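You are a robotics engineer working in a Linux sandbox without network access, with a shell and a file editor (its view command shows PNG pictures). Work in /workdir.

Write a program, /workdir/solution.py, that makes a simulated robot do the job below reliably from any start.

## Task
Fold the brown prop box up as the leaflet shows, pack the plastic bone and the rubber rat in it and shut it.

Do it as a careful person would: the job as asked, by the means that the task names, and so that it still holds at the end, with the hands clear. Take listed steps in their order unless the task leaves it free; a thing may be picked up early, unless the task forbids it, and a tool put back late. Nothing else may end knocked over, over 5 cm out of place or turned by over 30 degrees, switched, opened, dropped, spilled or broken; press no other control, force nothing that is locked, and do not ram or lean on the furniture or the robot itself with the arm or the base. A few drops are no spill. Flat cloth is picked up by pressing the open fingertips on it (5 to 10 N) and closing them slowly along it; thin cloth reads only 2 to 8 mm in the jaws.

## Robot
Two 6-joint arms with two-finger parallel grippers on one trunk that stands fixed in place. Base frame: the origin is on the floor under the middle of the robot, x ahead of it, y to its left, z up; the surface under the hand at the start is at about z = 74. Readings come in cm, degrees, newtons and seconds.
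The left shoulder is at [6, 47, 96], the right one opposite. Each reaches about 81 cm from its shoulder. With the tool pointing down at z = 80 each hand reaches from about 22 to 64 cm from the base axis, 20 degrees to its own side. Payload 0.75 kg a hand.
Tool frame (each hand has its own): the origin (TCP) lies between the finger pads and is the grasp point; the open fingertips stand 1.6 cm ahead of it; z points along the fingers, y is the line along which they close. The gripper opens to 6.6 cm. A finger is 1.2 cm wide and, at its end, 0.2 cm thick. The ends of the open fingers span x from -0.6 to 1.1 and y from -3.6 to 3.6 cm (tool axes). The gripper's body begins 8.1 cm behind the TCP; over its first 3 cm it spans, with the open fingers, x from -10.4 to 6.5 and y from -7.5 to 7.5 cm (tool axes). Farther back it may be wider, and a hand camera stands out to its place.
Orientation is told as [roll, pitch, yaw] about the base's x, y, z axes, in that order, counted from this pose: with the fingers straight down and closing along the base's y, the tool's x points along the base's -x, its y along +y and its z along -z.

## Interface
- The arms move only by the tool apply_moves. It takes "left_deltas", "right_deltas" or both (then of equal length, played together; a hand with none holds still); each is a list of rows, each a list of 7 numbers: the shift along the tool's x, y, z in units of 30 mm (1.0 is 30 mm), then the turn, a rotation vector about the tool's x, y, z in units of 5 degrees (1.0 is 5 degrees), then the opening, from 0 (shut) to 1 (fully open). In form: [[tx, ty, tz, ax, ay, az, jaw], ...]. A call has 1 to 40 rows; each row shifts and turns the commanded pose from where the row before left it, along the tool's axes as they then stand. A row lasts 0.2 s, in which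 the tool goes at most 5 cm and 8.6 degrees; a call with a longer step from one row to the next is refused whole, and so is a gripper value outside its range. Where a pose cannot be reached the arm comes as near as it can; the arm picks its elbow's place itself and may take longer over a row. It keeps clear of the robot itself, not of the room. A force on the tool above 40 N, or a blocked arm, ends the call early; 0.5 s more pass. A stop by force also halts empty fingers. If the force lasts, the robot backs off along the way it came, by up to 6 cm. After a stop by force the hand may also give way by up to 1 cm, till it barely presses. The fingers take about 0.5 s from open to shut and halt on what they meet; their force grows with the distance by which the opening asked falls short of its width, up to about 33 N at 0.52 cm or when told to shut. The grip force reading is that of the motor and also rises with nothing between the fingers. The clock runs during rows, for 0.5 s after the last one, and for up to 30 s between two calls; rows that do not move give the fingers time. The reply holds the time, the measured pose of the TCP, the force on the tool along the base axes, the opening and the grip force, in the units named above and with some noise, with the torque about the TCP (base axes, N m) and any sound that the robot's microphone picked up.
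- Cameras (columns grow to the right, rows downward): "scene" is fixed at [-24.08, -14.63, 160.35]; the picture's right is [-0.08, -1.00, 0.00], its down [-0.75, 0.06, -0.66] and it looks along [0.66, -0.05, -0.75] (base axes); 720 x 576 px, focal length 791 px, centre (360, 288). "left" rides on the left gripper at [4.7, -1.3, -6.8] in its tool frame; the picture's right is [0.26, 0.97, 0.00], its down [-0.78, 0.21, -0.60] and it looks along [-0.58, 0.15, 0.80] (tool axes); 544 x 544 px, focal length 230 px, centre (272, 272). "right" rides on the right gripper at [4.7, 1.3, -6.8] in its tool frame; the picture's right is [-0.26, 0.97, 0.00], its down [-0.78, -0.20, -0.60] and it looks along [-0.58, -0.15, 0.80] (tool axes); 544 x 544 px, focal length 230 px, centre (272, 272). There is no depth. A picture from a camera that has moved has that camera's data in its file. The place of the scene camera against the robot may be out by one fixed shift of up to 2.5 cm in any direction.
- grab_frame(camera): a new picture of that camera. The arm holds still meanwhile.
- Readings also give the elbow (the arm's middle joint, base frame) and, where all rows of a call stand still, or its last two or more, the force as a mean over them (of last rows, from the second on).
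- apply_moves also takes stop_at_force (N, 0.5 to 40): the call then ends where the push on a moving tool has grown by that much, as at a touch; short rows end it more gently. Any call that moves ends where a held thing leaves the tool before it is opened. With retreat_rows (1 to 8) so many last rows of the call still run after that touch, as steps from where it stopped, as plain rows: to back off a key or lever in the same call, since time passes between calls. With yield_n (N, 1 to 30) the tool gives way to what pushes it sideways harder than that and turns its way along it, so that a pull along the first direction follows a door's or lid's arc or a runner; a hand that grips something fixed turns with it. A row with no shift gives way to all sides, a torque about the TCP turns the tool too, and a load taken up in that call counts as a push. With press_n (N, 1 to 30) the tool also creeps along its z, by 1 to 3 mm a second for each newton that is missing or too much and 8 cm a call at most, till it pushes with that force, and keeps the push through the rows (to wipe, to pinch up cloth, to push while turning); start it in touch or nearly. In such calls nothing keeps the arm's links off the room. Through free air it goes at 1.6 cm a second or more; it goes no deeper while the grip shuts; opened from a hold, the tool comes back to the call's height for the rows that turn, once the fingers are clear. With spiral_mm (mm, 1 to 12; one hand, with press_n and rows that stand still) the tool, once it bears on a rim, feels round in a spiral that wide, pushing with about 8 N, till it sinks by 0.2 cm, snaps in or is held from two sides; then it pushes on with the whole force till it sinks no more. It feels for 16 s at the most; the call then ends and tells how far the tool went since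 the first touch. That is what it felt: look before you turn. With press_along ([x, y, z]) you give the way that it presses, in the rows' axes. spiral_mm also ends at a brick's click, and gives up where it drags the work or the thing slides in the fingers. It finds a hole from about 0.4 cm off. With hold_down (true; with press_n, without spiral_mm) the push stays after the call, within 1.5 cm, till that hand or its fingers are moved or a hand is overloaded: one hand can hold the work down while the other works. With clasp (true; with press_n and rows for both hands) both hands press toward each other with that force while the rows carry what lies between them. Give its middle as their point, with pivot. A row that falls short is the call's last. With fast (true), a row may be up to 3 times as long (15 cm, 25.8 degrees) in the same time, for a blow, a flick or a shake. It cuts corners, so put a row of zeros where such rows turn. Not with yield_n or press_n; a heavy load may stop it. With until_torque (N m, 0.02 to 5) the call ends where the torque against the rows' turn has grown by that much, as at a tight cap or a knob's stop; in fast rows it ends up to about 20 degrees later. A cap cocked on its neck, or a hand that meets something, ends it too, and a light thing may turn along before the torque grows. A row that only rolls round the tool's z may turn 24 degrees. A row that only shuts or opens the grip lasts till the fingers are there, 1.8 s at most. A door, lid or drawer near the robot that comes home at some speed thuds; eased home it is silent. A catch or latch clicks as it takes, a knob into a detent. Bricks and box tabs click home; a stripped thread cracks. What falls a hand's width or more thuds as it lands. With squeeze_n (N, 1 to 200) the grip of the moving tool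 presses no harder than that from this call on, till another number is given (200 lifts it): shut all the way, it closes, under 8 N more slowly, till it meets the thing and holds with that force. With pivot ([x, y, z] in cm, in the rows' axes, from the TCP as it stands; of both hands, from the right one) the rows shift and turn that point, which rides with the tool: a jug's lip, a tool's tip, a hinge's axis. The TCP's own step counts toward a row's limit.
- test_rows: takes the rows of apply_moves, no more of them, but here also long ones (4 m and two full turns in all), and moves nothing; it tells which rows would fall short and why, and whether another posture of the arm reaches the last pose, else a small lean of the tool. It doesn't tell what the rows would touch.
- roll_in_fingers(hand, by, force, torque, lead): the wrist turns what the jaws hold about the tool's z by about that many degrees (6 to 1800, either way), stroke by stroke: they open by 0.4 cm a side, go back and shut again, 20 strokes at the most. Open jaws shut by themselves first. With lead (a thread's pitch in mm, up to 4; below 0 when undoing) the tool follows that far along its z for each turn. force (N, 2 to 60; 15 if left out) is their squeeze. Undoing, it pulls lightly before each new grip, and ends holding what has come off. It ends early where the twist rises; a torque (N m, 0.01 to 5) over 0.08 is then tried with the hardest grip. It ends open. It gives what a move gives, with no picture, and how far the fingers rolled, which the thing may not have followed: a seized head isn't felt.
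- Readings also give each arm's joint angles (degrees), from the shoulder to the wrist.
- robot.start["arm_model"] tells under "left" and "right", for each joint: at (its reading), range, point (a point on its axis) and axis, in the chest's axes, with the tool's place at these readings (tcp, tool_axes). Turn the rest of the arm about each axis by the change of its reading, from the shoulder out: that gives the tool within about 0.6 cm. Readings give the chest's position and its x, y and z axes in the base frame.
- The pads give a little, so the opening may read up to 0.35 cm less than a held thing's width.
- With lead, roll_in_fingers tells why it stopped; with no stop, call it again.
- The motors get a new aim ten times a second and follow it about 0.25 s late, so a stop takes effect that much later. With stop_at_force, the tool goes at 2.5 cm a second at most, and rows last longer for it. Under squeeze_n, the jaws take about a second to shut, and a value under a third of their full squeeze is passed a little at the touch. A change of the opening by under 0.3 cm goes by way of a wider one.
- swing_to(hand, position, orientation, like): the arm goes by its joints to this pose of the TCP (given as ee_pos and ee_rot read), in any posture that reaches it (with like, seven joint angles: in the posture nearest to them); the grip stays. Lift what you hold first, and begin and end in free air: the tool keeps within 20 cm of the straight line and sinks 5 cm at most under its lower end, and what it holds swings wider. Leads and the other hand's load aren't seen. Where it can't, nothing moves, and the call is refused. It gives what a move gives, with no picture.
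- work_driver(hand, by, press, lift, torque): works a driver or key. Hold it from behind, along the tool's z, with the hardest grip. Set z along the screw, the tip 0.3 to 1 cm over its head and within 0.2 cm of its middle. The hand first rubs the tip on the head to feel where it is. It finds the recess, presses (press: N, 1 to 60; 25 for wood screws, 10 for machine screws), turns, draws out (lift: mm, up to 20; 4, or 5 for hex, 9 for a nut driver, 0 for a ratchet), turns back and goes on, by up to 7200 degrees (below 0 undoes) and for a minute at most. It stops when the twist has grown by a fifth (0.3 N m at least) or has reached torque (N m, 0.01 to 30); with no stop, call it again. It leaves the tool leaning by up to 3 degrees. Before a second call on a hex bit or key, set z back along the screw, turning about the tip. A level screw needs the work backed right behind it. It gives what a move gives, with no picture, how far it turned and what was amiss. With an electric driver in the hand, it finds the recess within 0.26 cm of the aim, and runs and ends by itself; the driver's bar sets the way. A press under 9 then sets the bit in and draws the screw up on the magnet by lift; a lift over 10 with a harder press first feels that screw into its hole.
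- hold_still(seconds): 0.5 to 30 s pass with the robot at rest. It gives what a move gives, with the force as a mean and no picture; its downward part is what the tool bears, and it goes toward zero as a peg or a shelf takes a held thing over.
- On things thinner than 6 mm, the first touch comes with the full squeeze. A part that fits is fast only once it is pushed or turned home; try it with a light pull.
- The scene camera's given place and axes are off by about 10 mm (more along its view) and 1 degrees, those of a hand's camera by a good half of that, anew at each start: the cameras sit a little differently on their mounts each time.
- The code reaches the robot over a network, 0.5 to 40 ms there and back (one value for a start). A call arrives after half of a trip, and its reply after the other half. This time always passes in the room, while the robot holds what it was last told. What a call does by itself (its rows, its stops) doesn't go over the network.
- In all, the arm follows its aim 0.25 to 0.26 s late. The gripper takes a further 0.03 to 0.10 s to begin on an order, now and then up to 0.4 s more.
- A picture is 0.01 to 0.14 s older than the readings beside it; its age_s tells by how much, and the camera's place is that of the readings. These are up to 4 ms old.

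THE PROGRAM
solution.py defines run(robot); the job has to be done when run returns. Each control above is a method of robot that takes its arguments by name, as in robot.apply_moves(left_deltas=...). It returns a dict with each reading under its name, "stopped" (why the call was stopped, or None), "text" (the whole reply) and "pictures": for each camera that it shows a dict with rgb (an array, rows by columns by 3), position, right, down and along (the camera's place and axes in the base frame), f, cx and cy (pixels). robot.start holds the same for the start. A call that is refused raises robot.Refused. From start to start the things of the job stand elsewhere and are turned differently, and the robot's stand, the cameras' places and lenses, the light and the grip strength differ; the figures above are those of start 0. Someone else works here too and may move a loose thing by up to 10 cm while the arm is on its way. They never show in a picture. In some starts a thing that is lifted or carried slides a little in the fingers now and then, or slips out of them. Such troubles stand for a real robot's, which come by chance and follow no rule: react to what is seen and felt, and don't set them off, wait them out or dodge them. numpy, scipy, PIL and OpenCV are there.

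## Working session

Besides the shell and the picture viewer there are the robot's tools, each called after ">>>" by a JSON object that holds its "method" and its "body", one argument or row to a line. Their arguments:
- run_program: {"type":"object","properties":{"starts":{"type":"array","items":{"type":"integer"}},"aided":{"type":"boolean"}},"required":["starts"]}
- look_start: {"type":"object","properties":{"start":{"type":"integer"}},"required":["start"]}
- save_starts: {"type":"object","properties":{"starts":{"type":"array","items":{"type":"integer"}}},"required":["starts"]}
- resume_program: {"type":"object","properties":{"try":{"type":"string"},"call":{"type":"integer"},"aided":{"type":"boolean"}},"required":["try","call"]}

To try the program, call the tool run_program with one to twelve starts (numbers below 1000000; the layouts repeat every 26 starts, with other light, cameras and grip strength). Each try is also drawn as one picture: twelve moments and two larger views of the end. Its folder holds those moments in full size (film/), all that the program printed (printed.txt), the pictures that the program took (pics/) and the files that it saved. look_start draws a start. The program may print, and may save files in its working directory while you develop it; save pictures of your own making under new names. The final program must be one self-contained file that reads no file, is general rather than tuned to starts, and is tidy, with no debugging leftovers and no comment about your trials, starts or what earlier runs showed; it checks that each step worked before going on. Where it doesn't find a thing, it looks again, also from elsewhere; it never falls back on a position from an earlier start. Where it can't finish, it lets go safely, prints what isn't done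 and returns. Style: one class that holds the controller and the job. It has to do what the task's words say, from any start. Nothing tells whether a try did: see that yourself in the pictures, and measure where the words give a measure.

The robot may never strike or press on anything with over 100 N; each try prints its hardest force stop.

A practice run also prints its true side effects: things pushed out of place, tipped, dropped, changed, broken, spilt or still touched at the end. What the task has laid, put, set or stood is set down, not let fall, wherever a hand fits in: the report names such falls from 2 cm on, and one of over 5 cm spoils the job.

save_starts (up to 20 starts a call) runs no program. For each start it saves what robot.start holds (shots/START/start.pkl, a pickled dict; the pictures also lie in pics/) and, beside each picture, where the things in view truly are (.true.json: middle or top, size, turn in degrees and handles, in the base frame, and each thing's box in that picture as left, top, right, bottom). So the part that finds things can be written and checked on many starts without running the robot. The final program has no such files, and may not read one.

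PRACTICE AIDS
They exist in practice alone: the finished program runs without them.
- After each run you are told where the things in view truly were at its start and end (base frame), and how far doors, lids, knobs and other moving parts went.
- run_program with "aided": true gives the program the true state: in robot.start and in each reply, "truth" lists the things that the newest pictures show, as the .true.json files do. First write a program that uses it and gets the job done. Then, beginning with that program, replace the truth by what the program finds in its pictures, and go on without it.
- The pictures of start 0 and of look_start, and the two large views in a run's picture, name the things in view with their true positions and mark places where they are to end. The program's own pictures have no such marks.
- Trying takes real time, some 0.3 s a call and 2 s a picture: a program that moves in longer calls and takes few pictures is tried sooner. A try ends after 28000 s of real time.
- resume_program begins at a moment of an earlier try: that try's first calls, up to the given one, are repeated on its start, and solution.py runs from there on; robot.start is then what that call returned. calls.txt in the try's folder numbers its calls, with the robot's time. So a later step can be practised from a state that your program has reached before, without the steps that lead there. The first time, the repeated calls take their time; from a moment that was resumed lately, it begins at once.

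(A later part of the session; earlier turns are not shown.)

```bash
cd /workdir; cat fin/f_core.py
```

```text
# ---------------------------------------------------------------- the controller and the job

class Stuck(Exception):
    """The job cannot go on."""


@dataclass
class Arm:
    q: np.ndarray               # the joint angles wanted
    sent: tuple                 # the pose last commanded
    jaw: float
    tip: tuple
    push: np.ndarray            # the force wanted, in base axes
    direction: np.ndarray       # the way each joint last went, which sets its friction
    bias: np.ndarray            # the learnt rest of each joint's lag
    bias_variance: np.ndarray


# The estimate: errors of both arms and of the scene camera, the box's x, y, yaw, and all fold angles
STATE = {'left': slice(0, 30), 'right': slice(30, 60), 'scene': slice(60, 66), 'box': slice(66, 69), 'folds': slice(69, 84)}
STATION_GRID = range(30, 55, 2), range(-34, 5, 2), range(-42, 43, 6)     # places considered for the box
STATIONS = np.array(list(product(*STATION_GRID)), float)
PARKED = {'left': (vec(21, 25, 103), about(2, -90) @ DOWN), 'right': (vec(29, -45, 104), DOWN)}


class BoxJob:
    def __init__(self, robot):
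        self.robot, self.reply = robot, robot.start
        self.arms = {h: Arm(read_joints(h, self.reply), read_pose(h, self.reply), self.reply[h + '_grip_width'], tuple(TIP),
                            np.zeros(3), np.zeros(6), np.zeros(6), np.ones(6)) for h in HANDS}
        self.state = np.zeros(84)
        self.state[STATE['box']] = 42, -12, 0
        self.doubt = np.diag(np.r_[ARM_ERROR, ARM_ERROR, [1.6] * 3, [.9] * 3, 12, 12, 25, [.2] * len(NAMES)] ** 2)
        self.colours = {}       # the table's colour as each camera sees it
        self.lenses = {}        # each hand's camera as a view in the tool's frame, with what the fingers hide
        self.room = None        # distance to whatever may stand in an arm's way, over the floor plan
        self.table = None       # distance to the edge of the free table top
        self.items = {}         # (x, y, yaw) of the things still on the table
        self.packed = {}        # (x, y, yaw) in the box frame of those in the box
        self.moves = Counter()  # how often each thing has been moved aside
        self.steps, self.margins = plan_steps(), {}
        self.studied = set()    # the hands whose errors have been measured
        self.fresh = None       # the camera that has seen the box since it was last touched
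        self.heard = ''         # the sounds since the front wall was first rolled
        self.locked = False     # whether the front wall has clicked home

    # ------------------------------------------------------------ driving the soft arms

    def call(self, control, **arguments):
        self.reply = getattr(self.robot, control)(**arguments)
        self.heard += ' '.join(line for line in self.reply['text'].split('\n') if line.startswith('heard'))
        return self.reply

    def wait(self, seconds):
        self.call('hold_still', seconds=seconds)

    def width(self, hand):
        return self.reply[hand + '_grip_width']

    def next_row(self, hand, share=1.):
        """A row to the aim at which the arm, with its sag and friction, rests where wanted and pushes as wanted."""
        arm = self.arms[hand]
        tcp, tool, axes, points = forward(hand, arm.q)
        load = gravity_torque(tcp, tool, axes, points)[0] - 6.5
        trail, push = arm.direction * (FRICTION + [0, .1 * load, 0, 0, 0, 0]), share * arm.push
        if push.any():      # friction reads as force too: keep the two together under the robot's force stop
            friction = np.linalg.lstsq(np.hstack([cross(axes, tcp - points) / 100, axes]), trail * STIFFNESS, rcond=None)[0][:3]
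            shares = np.arange(1, .6, -.04)
            felt = np.linalg.norm(friction + shares[:, None] * push, axis=1)
            push = push * shares[np.argmax(felt < max(43, felt.min() + 1.5))]
        strain = cross(axes, tcp + tool @ arm.tip - points) / 100 @ push / STIFFNESS
        tcp, tool = forward(hand, arm.q + trail + strain + arm.bias - [0, .39 + .22 * load, .05, 0, 0, 0])[:2]
        position, frame = arm.sent
        shift, spin = frame.T @ (tcp - position), rotvec(frame.T @ tool)
        scale = 1 / max(1, np.linalg.norm(shift) / 4.8, np.linalg.norm(spin) / 8.4)
        arm.sent = position + frame @ shift * scale, frame @ turn(spin * scale)
        return [float(x) for x in (*(shift * scale / 3), *(spin * scale / 5), np.clip(arm.jaw / OPEN, 0, 1))]

    def play(self, hand, steps, learn=True, retries=2, smooth=False, **options):
        """Go through steps of (joint angles, push, jaw); after a stop, go on from there.  True if all were done."""
        arm, done = self.arms[hand], 0
        for _ in range(retries + 1):
            start = read_joints(hand, self.reply)
            at, run, rows, owner = arm.q if np.linalg.norm(arm.push) > 5 else start, np.zeros(6), [], []
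            for i in range(done, len(steps)):
                change = steps[i][0] - at
                going = (change * arm.direction > 0) | (abs(change) > .12)
                direction = np.where(going, np.sign(change), arm.direction)
                run, at = (direction == arm.direction) * run + going * abs(change), np.where(going, steps[i][0], at)
                reverses, arm.direction = (abs(direction - arm.direction) * FRICTION).max() > .9, direction
                if reverses and not smooth:
                    rows.append(self.next_row(hand))
                arm.q, arm.push, arm.jaw = steps[i]
                rows.append(self.next_row(hand))
                owner += [i] * (len(rows) - len(owner))
            rows.append(self.next_row(hand))
            for first in range(0, len(rows), 40):
                stopped = self.call('apply_moves', **{hand + '_deltas': rows[first:first + 40]}, **options)['stopped']
                if stopped:
                    break
            if not stopped:
                break
            row = re.search(r'row (\d+)', stopped)
            done = owner[min(len(owner) - 1, first + (int(row.group(1)) - 1 if row else 0))]
            self.resume(hand, steps[done][0] - (steps[done - 1][0] if done else start))
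        else:
            return False
        lag = arm.q - read_joints(hand, self.reply)
        if 'out of reach' in self.reply['text']:
            self.resume(hand, np.zeros(6))
            return abs(lag).max() < 3
        gripping = self.reply[hand + '_grip_force'] > 8 and self.width(hand) > .1
        if np.linalg.norm(arm.push) < 8 and not gripping and (learn or arm.push.any()):
            noise = vec(.15, .17, .3, .6, .3, .8) ** 2 + arm.push.any() * vec(1.2, .5, .3, 1, .8, .5) ** 2
            variance = arm.bias_variance + .03 * noise
            gain = variance / (variance + noise) * (run > .7)
            arm.bias, arm.bias_variance = arm.bias + gain * np.clip(lag, -2, 2), variance * (1 - gain) + .01
        return True

    def resume(self, hand, heading):
        """A stop leaves both arms aimed where they stand: take that up, and press again with a hand that holds."""
        for h, arm in self.arms.items():
            arm.sent, arm.bias, arm.bias_variance = read_pose(h, self.reply), np.zeros(6), np.ones(6)
        arm = self.arms[hand]
        arm.q, arm.push, arm.direction = read_joints(hand, self.reply), np.zeros(3), np.zeros(6)
        arm.bias = np.clip(1.25 * heading, -FRICTION, FRICTION)
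        for h in HANDS:
            if self.arms[h].push.any():
                self.call('apply_moves', **{h + '_deltas': [self.next_row(h, share) for share in (.3, .6, .8, 1, 1)]})

    def solve(self, hand, way, near=None):
        """Motor angles that truly bring the tool to a pose given in the box frame, or None."""
        goal = way.carried(*self.frame())
        tcp, tool = goal.tcp, goal.R
        for _ in range(2):
            q = joints_for(hand, tcp, tool, near)
            if q is None:
                return None
            real_tcp, real_tool, _ = true_pose(hand, q, self.state[STATE[hand]])
            tcp, tool = tcp + goal.tcp - real_tcp, goal.R @ real_tool.T @ tool
        q = joints_for(hand, tcp, tool, near)
        return None if q is None or joint_margin(q) < -6 else np.clip(q, *(JOINT_RANGE + [3, -3]).T)

    def in_box(self, way):
        origin, frame = self.frame()
        return way.carried(-frame.T @ origin, frame.T)

    def here(self, hand, measured=False):
        """The hand's pose in the box frame: as wanted, or as read."""
        arm = self.arms[hand]
        tcp, tool, _ = true_pose(hand, read_joints(hand, self.reply) if measured else arm.q, self.state[STATE[hand]])
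        return self.in_box(Way(tcp + tool @ arm.tip, tool, arm.jaw, arm.push, tip=arm.tip))

    def move(self, hand, *ways, step=2, **options):
        """Go in straight lines through poses given in the box frame."""
        arm, frame, steps = self.arms[hand], self.frame()[1], []
        arm.tip = ways[0].tip
        last, q = self.here(hand), arm.q
        for way in ways:
            spin, more = rotvec(way.R @ last.R.T), np.subtract(way.push, last.push)
            count = int(np.ceil(max(way.rows, np.linalg.norm(way.p - last.p) / step, np.linalg.norm(spin) / 5,
                                    np.linalg.norm(more) / 4) - 1e-3))
            for t in np.arange(1, count + 1) / count:
                q = self.solve(hand, replace(way, p=last.p + t * (way.p - last.p), R=turn(t * spin) @ last.R), q)
                if q is None:
                    raise Stuck(f'the {hand} hand cannot reach its work')
                steps.append((q, (frame @ (last.push + t * more)).round(6), last.jaw + t * (way.jaw - last.jaw)))
            last = way
        return self.play(hand, steps, **options)

    def approach(self, hand, *ways):
        """A move that should touch nothing."""
        if not self.move(hand, *ways, retries=0):
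            raise Stuck(f'the {hand} hand met something on its way')

    # ------------------------------------------------------------ free air

    def arm_margin(self, hand, tcp, tool, jaw=OPEN, reach=57):
        """How far (cm, roughly) any array of poses in the base frame is from the arm's limits and from obstacles."""
        q, elbow, stretch = inverse(hand, tcp, tool)
        corners = tcp[..., None, :] + GRIPPER_CORNERS @ np.swapaxes(tool, -1, -2)
        trunk = np.maximum(corners[..., 0] - 19, corners[..., 2] - 86).min(-1)
        margins = [joint_margin(q) / 4 - 1, (q[..., 4] - 12) / 4, reach - stretch, trunk, (corners[..., 2].min(-1) - TABLE_Z) * 3]
        if self.room is not None:
            balls, radii = hand_balls(tcp, tool, jaw)
            forearm = elbow[..., None, :] + (balls[..., len(GRIPPER) - 1, :] - elbow)[..., None, :] * np.arange(4)[:, None] / 4
            margins += [(floor_plan(self.room, balls) - radii).min(-1), floor_plan(self.room, forearm).min(-1) - 4]
        return np.min(margins, 0), q

    def card_points(self):
        """Points all over the box as it now stands, in the base frame."""
        origin, frame = self.frame()
        return origin + box_points(self.state[STATE['folds']]) @ frame.T

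    def air_margin(self, hand, poses, jaw):
        """The margin of poses (TCP, axes) that are to touch nothing: not the box, the things or the other hand."""
        tcp, tool = (np.array(x) for x in zip(*poses))
        balls, radii = hand_balls(tcp, tool, jaw)
        card = self.card_points()
        other = HANDS[hand == 'left']
        other_balls, other_radii = hand_balls(*forward(other, self.arms[other].q)[:2], self.arms[other].jaw)
        margins = [self.arm_margin(hand, tcp, tool, jaw, 60)[0] + 2,
                   (balls[..., 2] - radii).min(-1) - TABLE_Z - 3.5,
                   (np.linalg.norm(balls[:, :, None] - other_balls, axis=-1) - radii[:, None] - other_radii).min((1, 2)) - 2,
                   (cKDTree(card).query(balls)[0] - radii).min(-1) - 1]
        return np.min(margins, 0)

    def swing(self, hand, goal, jaw, **options):
        """Go to joint angles by the route that keeps best clear: direct, higher up, or drawn back."""
        arm = self.arms[hand]

        def detour(q, lift, pull):
            tcp, tool = forward(hand, q)[:2]
            return joints_for(hand, tcp + lift * UP - pull * unit((tcp - SHOULDER[hand]) * [1, 1, 0]), tool, q)

        def spread(route):
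            stops, path = [arm.q, *route, goal], []
            for a, b in zip(stops, stops[1:]):
                (p0, r0), (p1, r1) = forward(hand, a)[:2], forward(hand, b)[:2]
                count = 1 + int(max(abs(b - a).max() / 6, np.linalg.norm(p1 - p0) / 3.5, np.linalg.norm(rotvec(r0.T @ r1)) / 6.5))
                path += [a + (b - a) * t for t in np.arange(1, count + 1) / count]
            return path

        home = joints_for(hand, *PARKED[hand])
        detours = [[]] + [[detour(arm.q, *d), detour(goal, *d)] for d in ((6, 0), (13, 3), (6, 10), (13, 18))]
        detours += [[detour(arm.q, 8, 4), home, detour(goal, 8, 4)], [home]]
        ends = min(1, self.air_margin(hand, [forward(hand, q)[:2] for q in (arm.q, goal)], jaw).min() - .3)
        best = -np.inf, None
        for route in detours:
            if best[0] < ends and all(q is not None for q in route):
                path = spread(route)
                margin = self.air_margin(hand, [forward(hand, q)[:2] for q in path], jaw).min()
                if margin > best[0] + .2:
                    best = margin, path
        return self.play(hand, [(q, np.zeros(3), jaw) for q in best[1]], smooth=True, **options)

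    def travel(self, hand, way, **options):
        goal = self.solve(hand, way)
        if goal is None:
            raise Stuck(f'the {hand} hand cannot reach its work')
        self.arms[hand].tip = way.tip
        return self.swing(hand, goal, way.jaw, **options)

    def park(self, hand):
        goal = joints_for(hand, *PARKED[hand])
        if abs(goal - self.arms[hand].q).max() > 3:
            self.swing(hand, goal, OPEN)

    def draw_back(self, hand):
        """From the start pose: straight back towards the trunk before anything else."""
        tcp, tool = forward(hand, self.arms[hand].q)[:2]
        back = vec(min(tcp[0], PARKED[hand][0][0] + 4), tcp[1], max(tcp[2], 101))
        for position, axes in ((back, tool), (back, PARKED[hand][1])):
            self.move(hand, self.in_box(Way(position, axes, tip=(0, 0, 0))), step=3.5, smooth=True)
        self.park(hand)

    # ------------------------------------------------------------ keeping track of the box

    def frame(self):
        return box_frame(self.state[STATE['box']])

    def angle(self, name):
        return self.state[STATE['folds']][INDEX[name]]

    def spread(self, part):
        return np.sqrt(np.diag(self.doubt)[STATE[part]])

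    def disturbed(self, shift=1.2, spin=3.):
        """The box has been touched: it may have slid, and its creases may have crept."""
        folds, self.fresh = self.state[STATE['folds']], None
        creep = np.where((folds > 3) & ~(self.locked & HELD_BY_TABS), 1.2, .15)
        self.doubt[66:, 66:] += np.diag(np.r_[shift, shift, spin, creep] ** 2)

    def expect(self, name, angle, spread):
        i = STATE['folds'].start + INDEX[name]
        self.state[i], self.doubt[i], self.doubt[:, i] = angle, 0, 0
        self.doubt[i, i] = spread ** 2

    def shoot(self, camera):
        picture = self.robot.grab_frame(camera=camera)['pictures'][camera]
        return camera, picture, None if camera == 'scene' else read_joints(camera, self.reply)

    def camera(self, name, picture, q):
        """A camera's true axes (rows) and place in the base frame, and how they depend on the estimate."""
        error = self.state[STATE[name]]
        axes, eye = np.array([picture[k] for k in ('right', 'down', 'along')], float).T, np.array(picture['position'], float)
        if name == 'scene':
            axes, eye, jacobian = turn(error[3:]) @ axes, eye + error[:3], np.eye(6)
        else:
            read_tcp, read_tool = forward(name, q)[:2]
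            tcp, tool, jacobian = true_pose(name, q, error)
            axes, eye = tool @ turn(error[9:12]) @ read_tool.T @ axes, tcp + tool @ (read_tool.T @ (eye - read_tcp) + error[6:9])
            jacobian[:3] += np.radians(cross(jacobian[3:].T, eye - tcp).T)
            jacobian[:3, 6:9] = jacobian[3:, 9:12] = tool
        u, _, vt = np.linalg.svd(axes)
        return (u @ vt).T, eye, jacobian

    def view(self, shot):
        """A shot, prepared, with its camera in the base frame but heights counted from the table."""
        name, picture, q = shot
        axes, eye, _ = self.camera(*shot)
        view = prepare(picture, self.colours.get(name, np.zeros(3)))
        view.axes, view.eye = axes, eye - TABLE_Z * UP
        if name not in self.colours:
            rays = view.rays(np.moveaxis(np.indices(view.tint.shape)[::-1], 0, -1))
            ground = view.eye[:2] - rays[..., :2] * view.eye[2] / np.minimum(rays[..., 2:], -.01)
            where = (ground[..., 0] > 28) & (np.linalg.norm(ground - self.state[STATE['box']][:2] + [0, 6], axis=-1) < 28)
            colour = table_colour(picture['rgb'], where) if where.sum() > 5000 else None
            if colour is None:
                return None
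            self.colours[name] = colour
            return self.view(shot)
        if name in HANDS:
            tcp, tool = forward(name, q)[:2]
            hidden = np.minimum(view.hidden, self.lenses.get(name, view).hidden)
            self.lenses[name] = replace(view, axes=axes @ tool, eye=tool.T @ (eye - tcp), hidden=hidden)
        return view

    def interpret(self, shot, view, doubt):
        """Fit the box to a shot: the share and number of outline points matched, and the corrected estimate."""
        axes, eye, jacobian = self.camera(*shot)
        state, folds = self.state.copy(), self.state[STATE['folds']].copy()

        def from_box():
            origin, frame = box_frame(state[STATE['box']])
            view.axes, view.eye = axes @ frame, frame.T @ (eye - origin)
            return origin, frame

        origin, frame = from_box()
        shift, _, spin = np.sqrt(np.diag(doubt)[STATE['box']])
        if shift > 3.5:
            found = search_box(view, folds, min(2.5 * shift, 32), min(3 * spin, 72))
            state[STATE['box']] += *(frame[:2, :2] @ found[:2]), found[2]
            origin, frame = from_box()
        link = np.zeros((6 + len(NAMES), len(state)))
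        link[:6, STATE[shot[0]]], link[6:, STATE['folds']] = jacobian, np.eye(len(NAMES))
        link[[0, 1, 5], [66, 67, 68]], link[:3, 68] = -1, -np.radians(cross(UP, eye - origin))
        link[:6] = np.kron(np.eye(2), frame.T) @ link[:6]
        prior = link @ doubt @ link.T + np.diag(np.r_[[.05] * 3, [.1] * 3, [.3] * len(NAMES)] ** 2)
        change, left, hits, share = self.fit(view, folds, prior)
        gain = doubt @ link.T @ np.linalg.inv(prior)
        doubt = doubt - gain @ (prior - left) @ gain.T
        return share, hits, state + gain @ change, (doubt + doubt.T) / 2

    fit = staticmethod(fit_box)

    def update(self, shot, slack=5):
        """Correct the estimate by a shot.  False if it does not fit even with the box moved and its creases off by `slack`."""
        known, view = shot[0] in self.colours, self.view(shot)
        if view is None:
            return False
        share, hits, state, doubt = self.interpret(shot, view, self.doubt)
        if share < .82:
            worked = MOVED_BY @ (self.state[STATE['folds']] > 15)
            moved = self.interpret(shot, view, self.doubt + np.diag(np.r_[np.zeros(66), 5, 5, 10, slack * worked] ** 2))
            if moved[0] > max(share + .1, .78) and moved[1] > hits:
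                share, hits, state, doubt = moved
        if hits < 35 or share < .7:
            if not known:
                del self.colours[shot[0]]
            return False
        self.state, self.doubt, self.fresh = state, doubt, shot[0]
        return True

    def look(self, camera, **options):
        return self.update(self.shoot(camera), **options)
```

```bash
cd /workdir; cat fin/h_fold.py
```

```text
    # ------------------------------------------------------------ folding with one hand

    def seat(self, flap, inside, angle, width, roll, press):
        """Set the inner fingertip on the card and the outer one beside the panel's edge."""
        origin, frame = self.frame()
        beyond = .3 * unit((origin + frame @ flap.hinge - SHOULDER['right']) * [1, 1, 0]) @ frame
        self.approach('right', *(flap.way(inside, z, roll, width).shifted(beyond) for z in (7, flap.length * sin(angle) + 1.5, 1.2)))
        self.move('right', flap.way(inside, .2, roll, width, press=3, rows=3), flap.way(inside, .2, roll, width, press=press, rows=4))

    def stroke(self, flap, angle, squeeze, top=42, on_to=0, hold=4, dip=0, press=20):
        """Pinch the panel's edge and roll the hand, so that friction lifts it; gives the angle aimed at."""
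        inside = max(-2.4, flap.length * cos(angle) + .65 + .2 * (angle < 8) - OPEN)
        level = (dip - np.degrees(.22 / flap.span(inside, 0, angle))) * (angle < 12)
        width, way = flap.span(inside, level, angle), partial(flap.way, inside, .2)
        self.seat(flap, inside, angle, min(OPEN, width + 1), level, press)
        self.move('right', way(level, width, width, press, 3), way(level, width, width - 1.2, press),
                  way(level, width, width - 1.2, press, 5), squeeze_n=squeeze)
        ways = []
        for roll in (level + 2, level + 4, *np.linspace(level + 7, top, 11)):
            peak = roll + np.degrees(np.arcsin(min(.95, sin(angle) - inside * sin(roll) / flap.length)))
            width = flap.span(inside, roll, peak)
            ways.append(way(roll, width, width - 1.2, press * np.interp(roll, [10, top], [1, .8])))
        self.move('right', *ways)

        def against(a, roll, bite):
            return way(roll, flap.gap(inside, roll, a), flap.gap(inside, roll, a) - bite, .8 * press)

        if on_to > peak > top + 42:
            self.move('right', *(against(a, top, .3) for a in np.linspace(peak, on_to, 8)), squeeze_n=22, learn=False)
            peak = on_to
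        self.wait(hold)
        rest = .55 * (peak - 25)
        wide, roll = min(OPEN, flap.gap(inside, 0, rest) + 1.2), top / 2 * (peak <= 90)
        if peak > 90:
            back = [against(a, np.interp(a, [rest, 90, peak], [0, 5, top]), -.3) for a in np.linspace(peak, rest, 12)]
        else:
            back = [way(top, width, press=.8 * press), way(top, wide, press=.8 * press, rows=4), way(roll, wide, press=press / 2)]
        self.move('right', *back, way(roll, wide, press=press / 2, rows=2), flap.way(inside, 1.2, roll, wide, rows=3),
                  flap.way(inside, 7, 0, wide), learn=False)
        return peak

    def overbend(self, flap, angle, schedule, hold):
        """Bend a half-raised panel far beyond upright and hold it there, so that it springs back to upright."""
        inside, press = max(-4.3, flap.length * cos(angle) - 5.8), schedule[0][2]
        wide = min(OPEN, flap.gap(inside, 0, angle) + 1)
        self.seat(flap, inside, angle, wide, 0, press)
        angles, rolls, presses = np.array([(angle, 0, press)] + [row for row in schedule if row[0] > angle + 4]).T

        def against(a, bite, share):
            roll = np.interp(a, angles, rolls)
            width = flap.gap(inside, roll, a)
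            return flap.way(inside, .2, roll, width, width - bite, share * np.interp(a, angles, presses))

        sweep = np.linspace(angle, angles[-1], int((angles[-1] - angle) / 5) + 2)
        self.move('right', *(against(a, .2, 1) for a in sweep), squeeze_n=30, learn=False)
        self.wait(hold)
        self.move('right', *(against(a, 0, .8) for a in sweep[::-2] if a > .6 * angles[-1] - 14),
                  flap.way(inside, .2, 0, wide, press=press / 2, rows=3), learn=False)
        self.move('right', flap.way(inside, 1, 0, wide, rows=3), flap.way(inside, 7, 0, wide))
        return angles[-1]

    def sprung_back(self, name, before, peak):
        """A crease has been bent to `peak`, if all went well; otherwise it is as before."""
        hoped = max(before, .62 * (peak - 12))
        self.disturbed()
        self.expect(name, .35 * before + .65 * hoped, max(5, (hoped - before) / 3))

    def crease(self, name, goal, enough, schedule, squeeze):
        """Work a panel up until it stands at `goal` by itself."""
        misses = overbends = 0
        while misses < 6 and overbends < 2:
            flap, = self.arrange(name, Flap.outlooks)
            angle = self.angle(name)
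            if angle < 55:
                peak = self.stroke(flap, angle, squeeze + misses, on_to=min(125, 1.67 * goal + 20), dip=DIPS[misses])
            else:
                peak, overbends = self.overbend(flap, angle, schedule, 7 + 6 * overbends), overbends + 1
            self.sprung_back(name, angle, peak)
            for ear in (other for other in NAMES if PANELS[other][0] == name and peak > 130):
                self.expect(ear, self.angle(ear) - 2, 4.5)
            self.locate('right', flap.outlooks())
            if self.angle(name) >= goal:
                return
            misses += self.angle(name) < angle + 5
        if self.angle(name) < enough:
            raise Stuck(f'the {name} does not stay up')

    def turn_ear(self, name):
        """Sweep an ear in, past its place, until it stays across the end of the tray."""
        for attempt in range(5):
            second = bool(self.angle(name) > 24)
            ear = self.arrange(name, lambda *ears: ears[second].outlooks())[second]
            ear = replace(ear, wall=self.angle(PANELS[name][0]))
            angle, peak = self.angle(name), ear.sweep[-1][1] + 5 * max(0, attempt - 1) * second
            start = angle if second else angle - 14
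            self.approach('right', *(ear.astride(start, z) for z in (8.5, 6, 1.5)), ear.way(start, 1, wider=3))
            self.move('right', ear.way(start, press=3, rows=3, wider=3), ear.way(start, press=11, rows=3, wider=3))
            self.move('right', *(ear.way(a, press=11, wider=max(0, angle - a) / 5) for a in np.linspace(start, peak, int((peak - start) / 6))),
                      squeeze_n=15, learn=False)
            self.wait(6 if second else .5)
            rest = .6 * (peak - 14) - 4
            self.move('right', *(ear.way(a, press=6) for a in np.linspace(peak, rest, 5)), ear.way(rest, press=4.5, rows=2, wider=1),
                      ear.way(rest, 1.2, rows=3, wider=1), ear.way(rest, 8, wider=1), learn=False)
            self.sprung_back(name, angle, peak - 10)
            self.disturbed(.5, 4)
            self.locate('right', replace(ear, sweep=EAR_SWEEPS[1]).outlooks())
            if self.angle(name) > 73 - 3 * max(0, attempt - 1):
                return
        raise Stuck(f'the {name} does not stay in')

    def inner_slope(self):
        """The angle from the top of the front wall to the free edge of the inner wall."""
        inner = self.angle('inner wall')
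        return self.angle('wall top') + atan2(4.58 * sin(inner), .68 + 4.58 * cos(inner))

    def lift_inner_edge(self, goal):
        """Raise the edge of the inner wall just enough for a finger to get under it."""
        for attempt, dip in enumerate(DIPS + DIPS[:2]):
            flap, = self.arrange('inner wall', Flap.outlooks)
            self.stroke(flap, max(0, self.inner_slope()), 7 + .7 * attempt, top=28, hold=2, dip=dip / 2, press=21)
            self.disturbed()
            self.expect('wall top', self.angle('wall top') + 4, 6)
            self.expect('inner wall', self.angle('inner wall'), 1)
            self.locate('right', flap.outlooks())
            if self.inner_slope() >= goal:
                return
        raise Stuck('the inner wall cannot be lifted')

    # ------------------------------------------------------------ folding with both hands

    def hold(self, hand, way, press):
        self.travel(hand, way.raised(11))
        self.touch_down(hand, replace(way, push=-press * UP))
        self.disturbed(.3, 1)

    def bend_wall_top(self):
        """With the front wall held flat, bend the inner wall up at the crease on top of the front wall."""
        for goal in (6, 10, 14):
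            if self.inner_slope() < goal:
                self.lift_inner_edge(goal)
            left, holder = self.arrange('wall top', Across.front_outlooks)
            self.hold('right', holder, 25)
            self.locate('left', left.front_outlooks())
            start = self.inner_slope()
            self.move('left', left.front((22, 7), 46, 2.5), left.front((21, 2), 46, 2.5), left.front((20, .2), 46, 2.5, push=(0, -2), rows=4))
            for angles in ((0, start, start + 10, start + 20), (max(45, start + 25), 58, 70), (82, 94, 104)):
                self.move('left', *map(left.under_inner_wall, angles), learn=False)
            self.wait(5)
            self.move('left', left.under_inner_wall(80), left.under_inner_wall(60), left.front((20, 3), 50, 2.5),
                      left.front((20, 8), 46, 2.5), learn=False)
            self.lift_off('right')
            self.sprung_back('wall top', start, 96)
            self.expect('inner wall', self.angle('inner wall'), 2.5)
            self.locate('left', left.front_outlooks())
            if self.inner_slope() > 40:
                return
        raise Stuck('the top of the front wall does not bend')

    def lift_front_wall(self, left):
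        """Pull the front wall up by the inner wall, far enough for the fingers to get behind it."""
        for _ in range(3):
            if self.angle('front wall') > 13:
                return
            grip = partial(left.round_inner_wall, top=self.inner_slope())
            wall = self.angle('front wall')
            self.move('left', grip(wall, width=3.2, out=8), grip(wall, width=3.2, out=4))
            self.move('left', grip(wall, width=3.2), grip(wall, width=0, rows=5), grip(wall, width=0, rows=3), squeeze_n=25, learn=False)
            self.move('left', *(grip(a, width=0, lift=min(6, a / 3)) for a in (max(wall, 10), 20, 30, 36)))
            self.wait(3)
            self.move('left', grip(22, width=0), grip(22, width=3.2, rows=4), grip(22, width=3.2, out=5))
            self.disturbed(.3, 1)
            self.expect('front wall', 15, 7)
            self.locate('left', left.front_outlooks())
        if self.angle('front wall') < 10:
            raise Stuck('the front wall does not come up')

    def roll_in(self, left):
        """Stand the front wall up and turn the inner wall down over the ears."""
        wall = self.angle('front wall')
        if wall < 38:
            self.move('left', left.front((17.3, 8), 30), left.front((16, 3.5), 42), left.front((15, 1.2), 50))
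            for angles in ((wall - 5, wall + 5, wall + 15), (max(48, wall + 20), 60), (72, 80, 86)):
                self.move('left', *map(left.under_front_wall, angles))
            self.wait(3)
            self.move('left', left.under_front_wall(65), left.under_front_wall(45, .5), left.rolling_in(0, 1.5))
        else:
            self.move('left', left.rolling_in(0, 4), left.rolling_in(0, 1.5))
        for stage in range(len(ROLLING) - 1):
            self.move('left', *map(left.rolling_in, np.linspace(stage, stage + 1, 6)[stage > 0:]), squeeze_n=40, learn=False)
        self.move('left', left.front((8.85, .1), 6, 3.3, push=(-2, -5), rows=5), left.front((8.85, 0), 6, 3.3, push=(-2, -7), rows=3), learn=False)
        for width, jaw, press in ((2.4, 2.4, 4), (1.7, 1.6, 3), (1.1, .8, 0), (1, 0, 0)):
            self.move('left', left.front((8.85, .1), 5, width, jaw, (0, -press), 5), learn=False)
        self.move('left', left.front((9, .6), 5, 1.3, 0, rows=2), left.front((9.6, .8), 5, 2.6, rows=4), learn=False)

    def pull_home(self, left):
        """Squeeze the rolled wall at its foot and pull it down until its tabs click into the base."""
        self.move('left', left.front((9.6, .9), 1, 2.6, rows=3))
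        for squeeze, pulls in ((10, (16,)), (33, (15, 28, 10, 30))):
            self.move('left', left.front((8.85, .9), 1, 1, .8, rows=5), left.front((8.85, .9), 1, 1, 0, rows=5), squeeze_n=squeeze, learn=False)
            for pull in pulls:
                if self.heard.count('click') < 2:
                    self.move('left', left.front((8.85, .7), 1, 1, 0, (0, -pull), 5), learn=False)
        self.move('left', left.front((8.85, .9), 1, 1, 0, rows=3), left.front((9.6, 1), 2, 2.6, rows=4), left.front((9.6, 7.5), 6, 2.6))

    def press_rim(self):
        """Press the top of the rolled wall flat."""
        way, = self.arrange('wall rim', lambda way: [way.raised(8)])
        self.move('right', way.raised(5), way.raised(1))
        for press in (5, 15, 25):
            self.move('right', replace(way, push=-press * UP, rows=4), learn=False)
        self.lift_off('right', 8)
        self.disturbed(.5, 1.5)
        self.locate('right', [way.raised(8)])

    def roll_front_wall(self):
        for _ in range(3):
            left, holder = self.arrange('front wall', Across.front_outlooks)
            self.hold('right', holder, 25)
            self.locate('left', left.front_outlooks())
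            if self.angle('front wall') < 78:
                self.lift_front_wall(left)
                self.roll_in(left)
            else:
                self.move('left', left.front((9.6, 8), 3, 2.8), left.front((9.6, 4), 2, 2.8))
            self.pull_home(left)
            self.lift_off('right')
            self.disturbed(.6, 1.5)
            locked = 'click' in self.heard
            for name, angle, spread in (('front wall', 89, 12), ('wall top', 82, 6), ('inner wall', 97, 12), ('left side', 90, 3),
                                        ('right side', 90, 3), ('left front ear', 90, 4), ('right front ear', 90, 4)):
                self.expect(name, angle, 1.5 if locked else spread)
            self.locate('left', left.front_outlooks())
            if self.angle('front wall') > 78:
                self.press_rim()
                if 'click' in self.heard:
                    self.expect('wall top', 92, 2)
                    self.expect('inner wall', 88, 2)
                    self.locked = True
                    return
        raise Stuck('the tabs of the front wall do not lock')

    def raise_back_wall(self):
        """With the base held down, swing the lid up by its flap, which creases the back wall."""
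        for _ in range(3):
            right, holder = self.arrange('back wall', lambda right, _: right.flap_outlooks(self.angle('back wall'), self.angle('lid flap')))
            if 'left' not in self.studied:
                self.study('left', 5)
            self.hold('left', holder, 20)
            start = self.angle('back wall') + self.angle('lid')
            self.locate('right', right.flap_outlooks(start, self.angle('lid flap')))
            grip = partial(right.round_lid_flap, flap=self.angle('lid flap'))
            self.move('right', grip(start, width=3.5, out=7), grip(start, width=3.5, out=3))
            self.move('right', grip(start, width=3.5), grip(start, width=0, rows=5), grip(start, width=0), squeeze_n=15, learn=False)
            for rises in ((8, 16), (24, 35), (50, 65), (80,)):
                self.move('right', *(grip(max(rise, start), width=0, lift=1) for rise in rises))
            self.wait(3)
            self.move('right', grip(60, width=0), grip(40, width=0), grip(40, width=3.5, rows=4), grip(40, width=3.5, out=5))
            self.lift_off('left')
            self.disturbed(.6, 1.5)
            self.expect('back wall', 22, 8)
            self.expect('lid', 2, 2.5)
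            self.locate('right', right.flap_outlooks(30, self.angle('lid flap')))
            if self.angle('back wall') + self.angle('lid') > 18:
                return
        raise Stuck('the back wall does not come up')

    def lid_is_shut(self):
        return self.angle('back wall') + self.angle('lid') > 174

    def press_lid(self, right):
        self.move('right', right.on_lid(5.7, 7), right.on_lid(5.6, 12), learn=False)
        self.wait(10)
        self.move('right', right.on_lid(5.9, rows=3), right.on_lid(7, rows=3), right.on_lid(14))

    def check_lid(self, right):
        """Look at the lid after it has had time to spring open."""
        self.wait(8)
        self.disturbed(1, 2)
        for name, angle, spread in (('back wall', 87, 4), ('lid', 88, 14), ('lid flap', 86, 4), ('left back ear', 90, 2), ('right back ear', 90, 2)):
            self.expect(name, angle, spread)
        self.locate('right', [right.between((y, z), roll, OPEN) for y, z, roll in ((5, 20, -14), (0, 21, -25))])

    def shut(self):
        """Hold the front wall, swing the lid over, tuck its flap in behind the wall and press it home."""
        for _ in range(3):
            right, left = self.arrange('lid', lambda right, _: right.lid_outlooks())
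            self.locate('left', [replace(left.on_wall_top(11, 4), jaw=OPEN)])
            self.move('left', left.on_wall_top(8, 2.5), left.on_wall_top(5.6, 1.2))
            self.move('left', left.on_wall_top(5.55, -.1, rows=4))
            self.move('left', left.on_wall_top(5.2, press=3, rows=3), left.on_wall_top(5.2, press=20, rows=5))
            self.disturbed(.3, 1)
            self.locate('right', right.lid_outlooks())
            wall, lid = self.angle('back wall'), self.angle('lid')
            behind = right.behind_lid(wall, lid, 14, -65, push=0, off=4)
            self.travel('right', right.between((-36, 24), -40))
            self.move('right', right.between((min(-33, behind.p[1] - 4), behind.p[2] + 2), -65), behind)
            for ways in right.closing(wall, lid, self.angle('lid flap')):
                self.move('right', *ways, squeeze_n=40, learn=False)
            self.move('left', left.on_wall_top(5.2, rows=4), left.on_wall_top(5.6, 1.5, rows=3), left.on_wall_top(11, 7))
            self.move('right', right.tucking(8, 8.4, (0, -5), 1.2), learn=False)
            self.press_lid(right)
            self.expect('back wall', 88, 2)
            self.expect('lid', 92, 2)
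            self.park('left')
            self.check_lid(right)
            if not self.lid_is_shut() and self.angle('back wall') + self.angle('lid') > 163:
                self.move('right', right.on_lid(11))
                self.press_lid(right)
                self.check_lid(right)
            if self.lid_is_shut():
                return
        raise Stuck('the lid does not stay shut')
```

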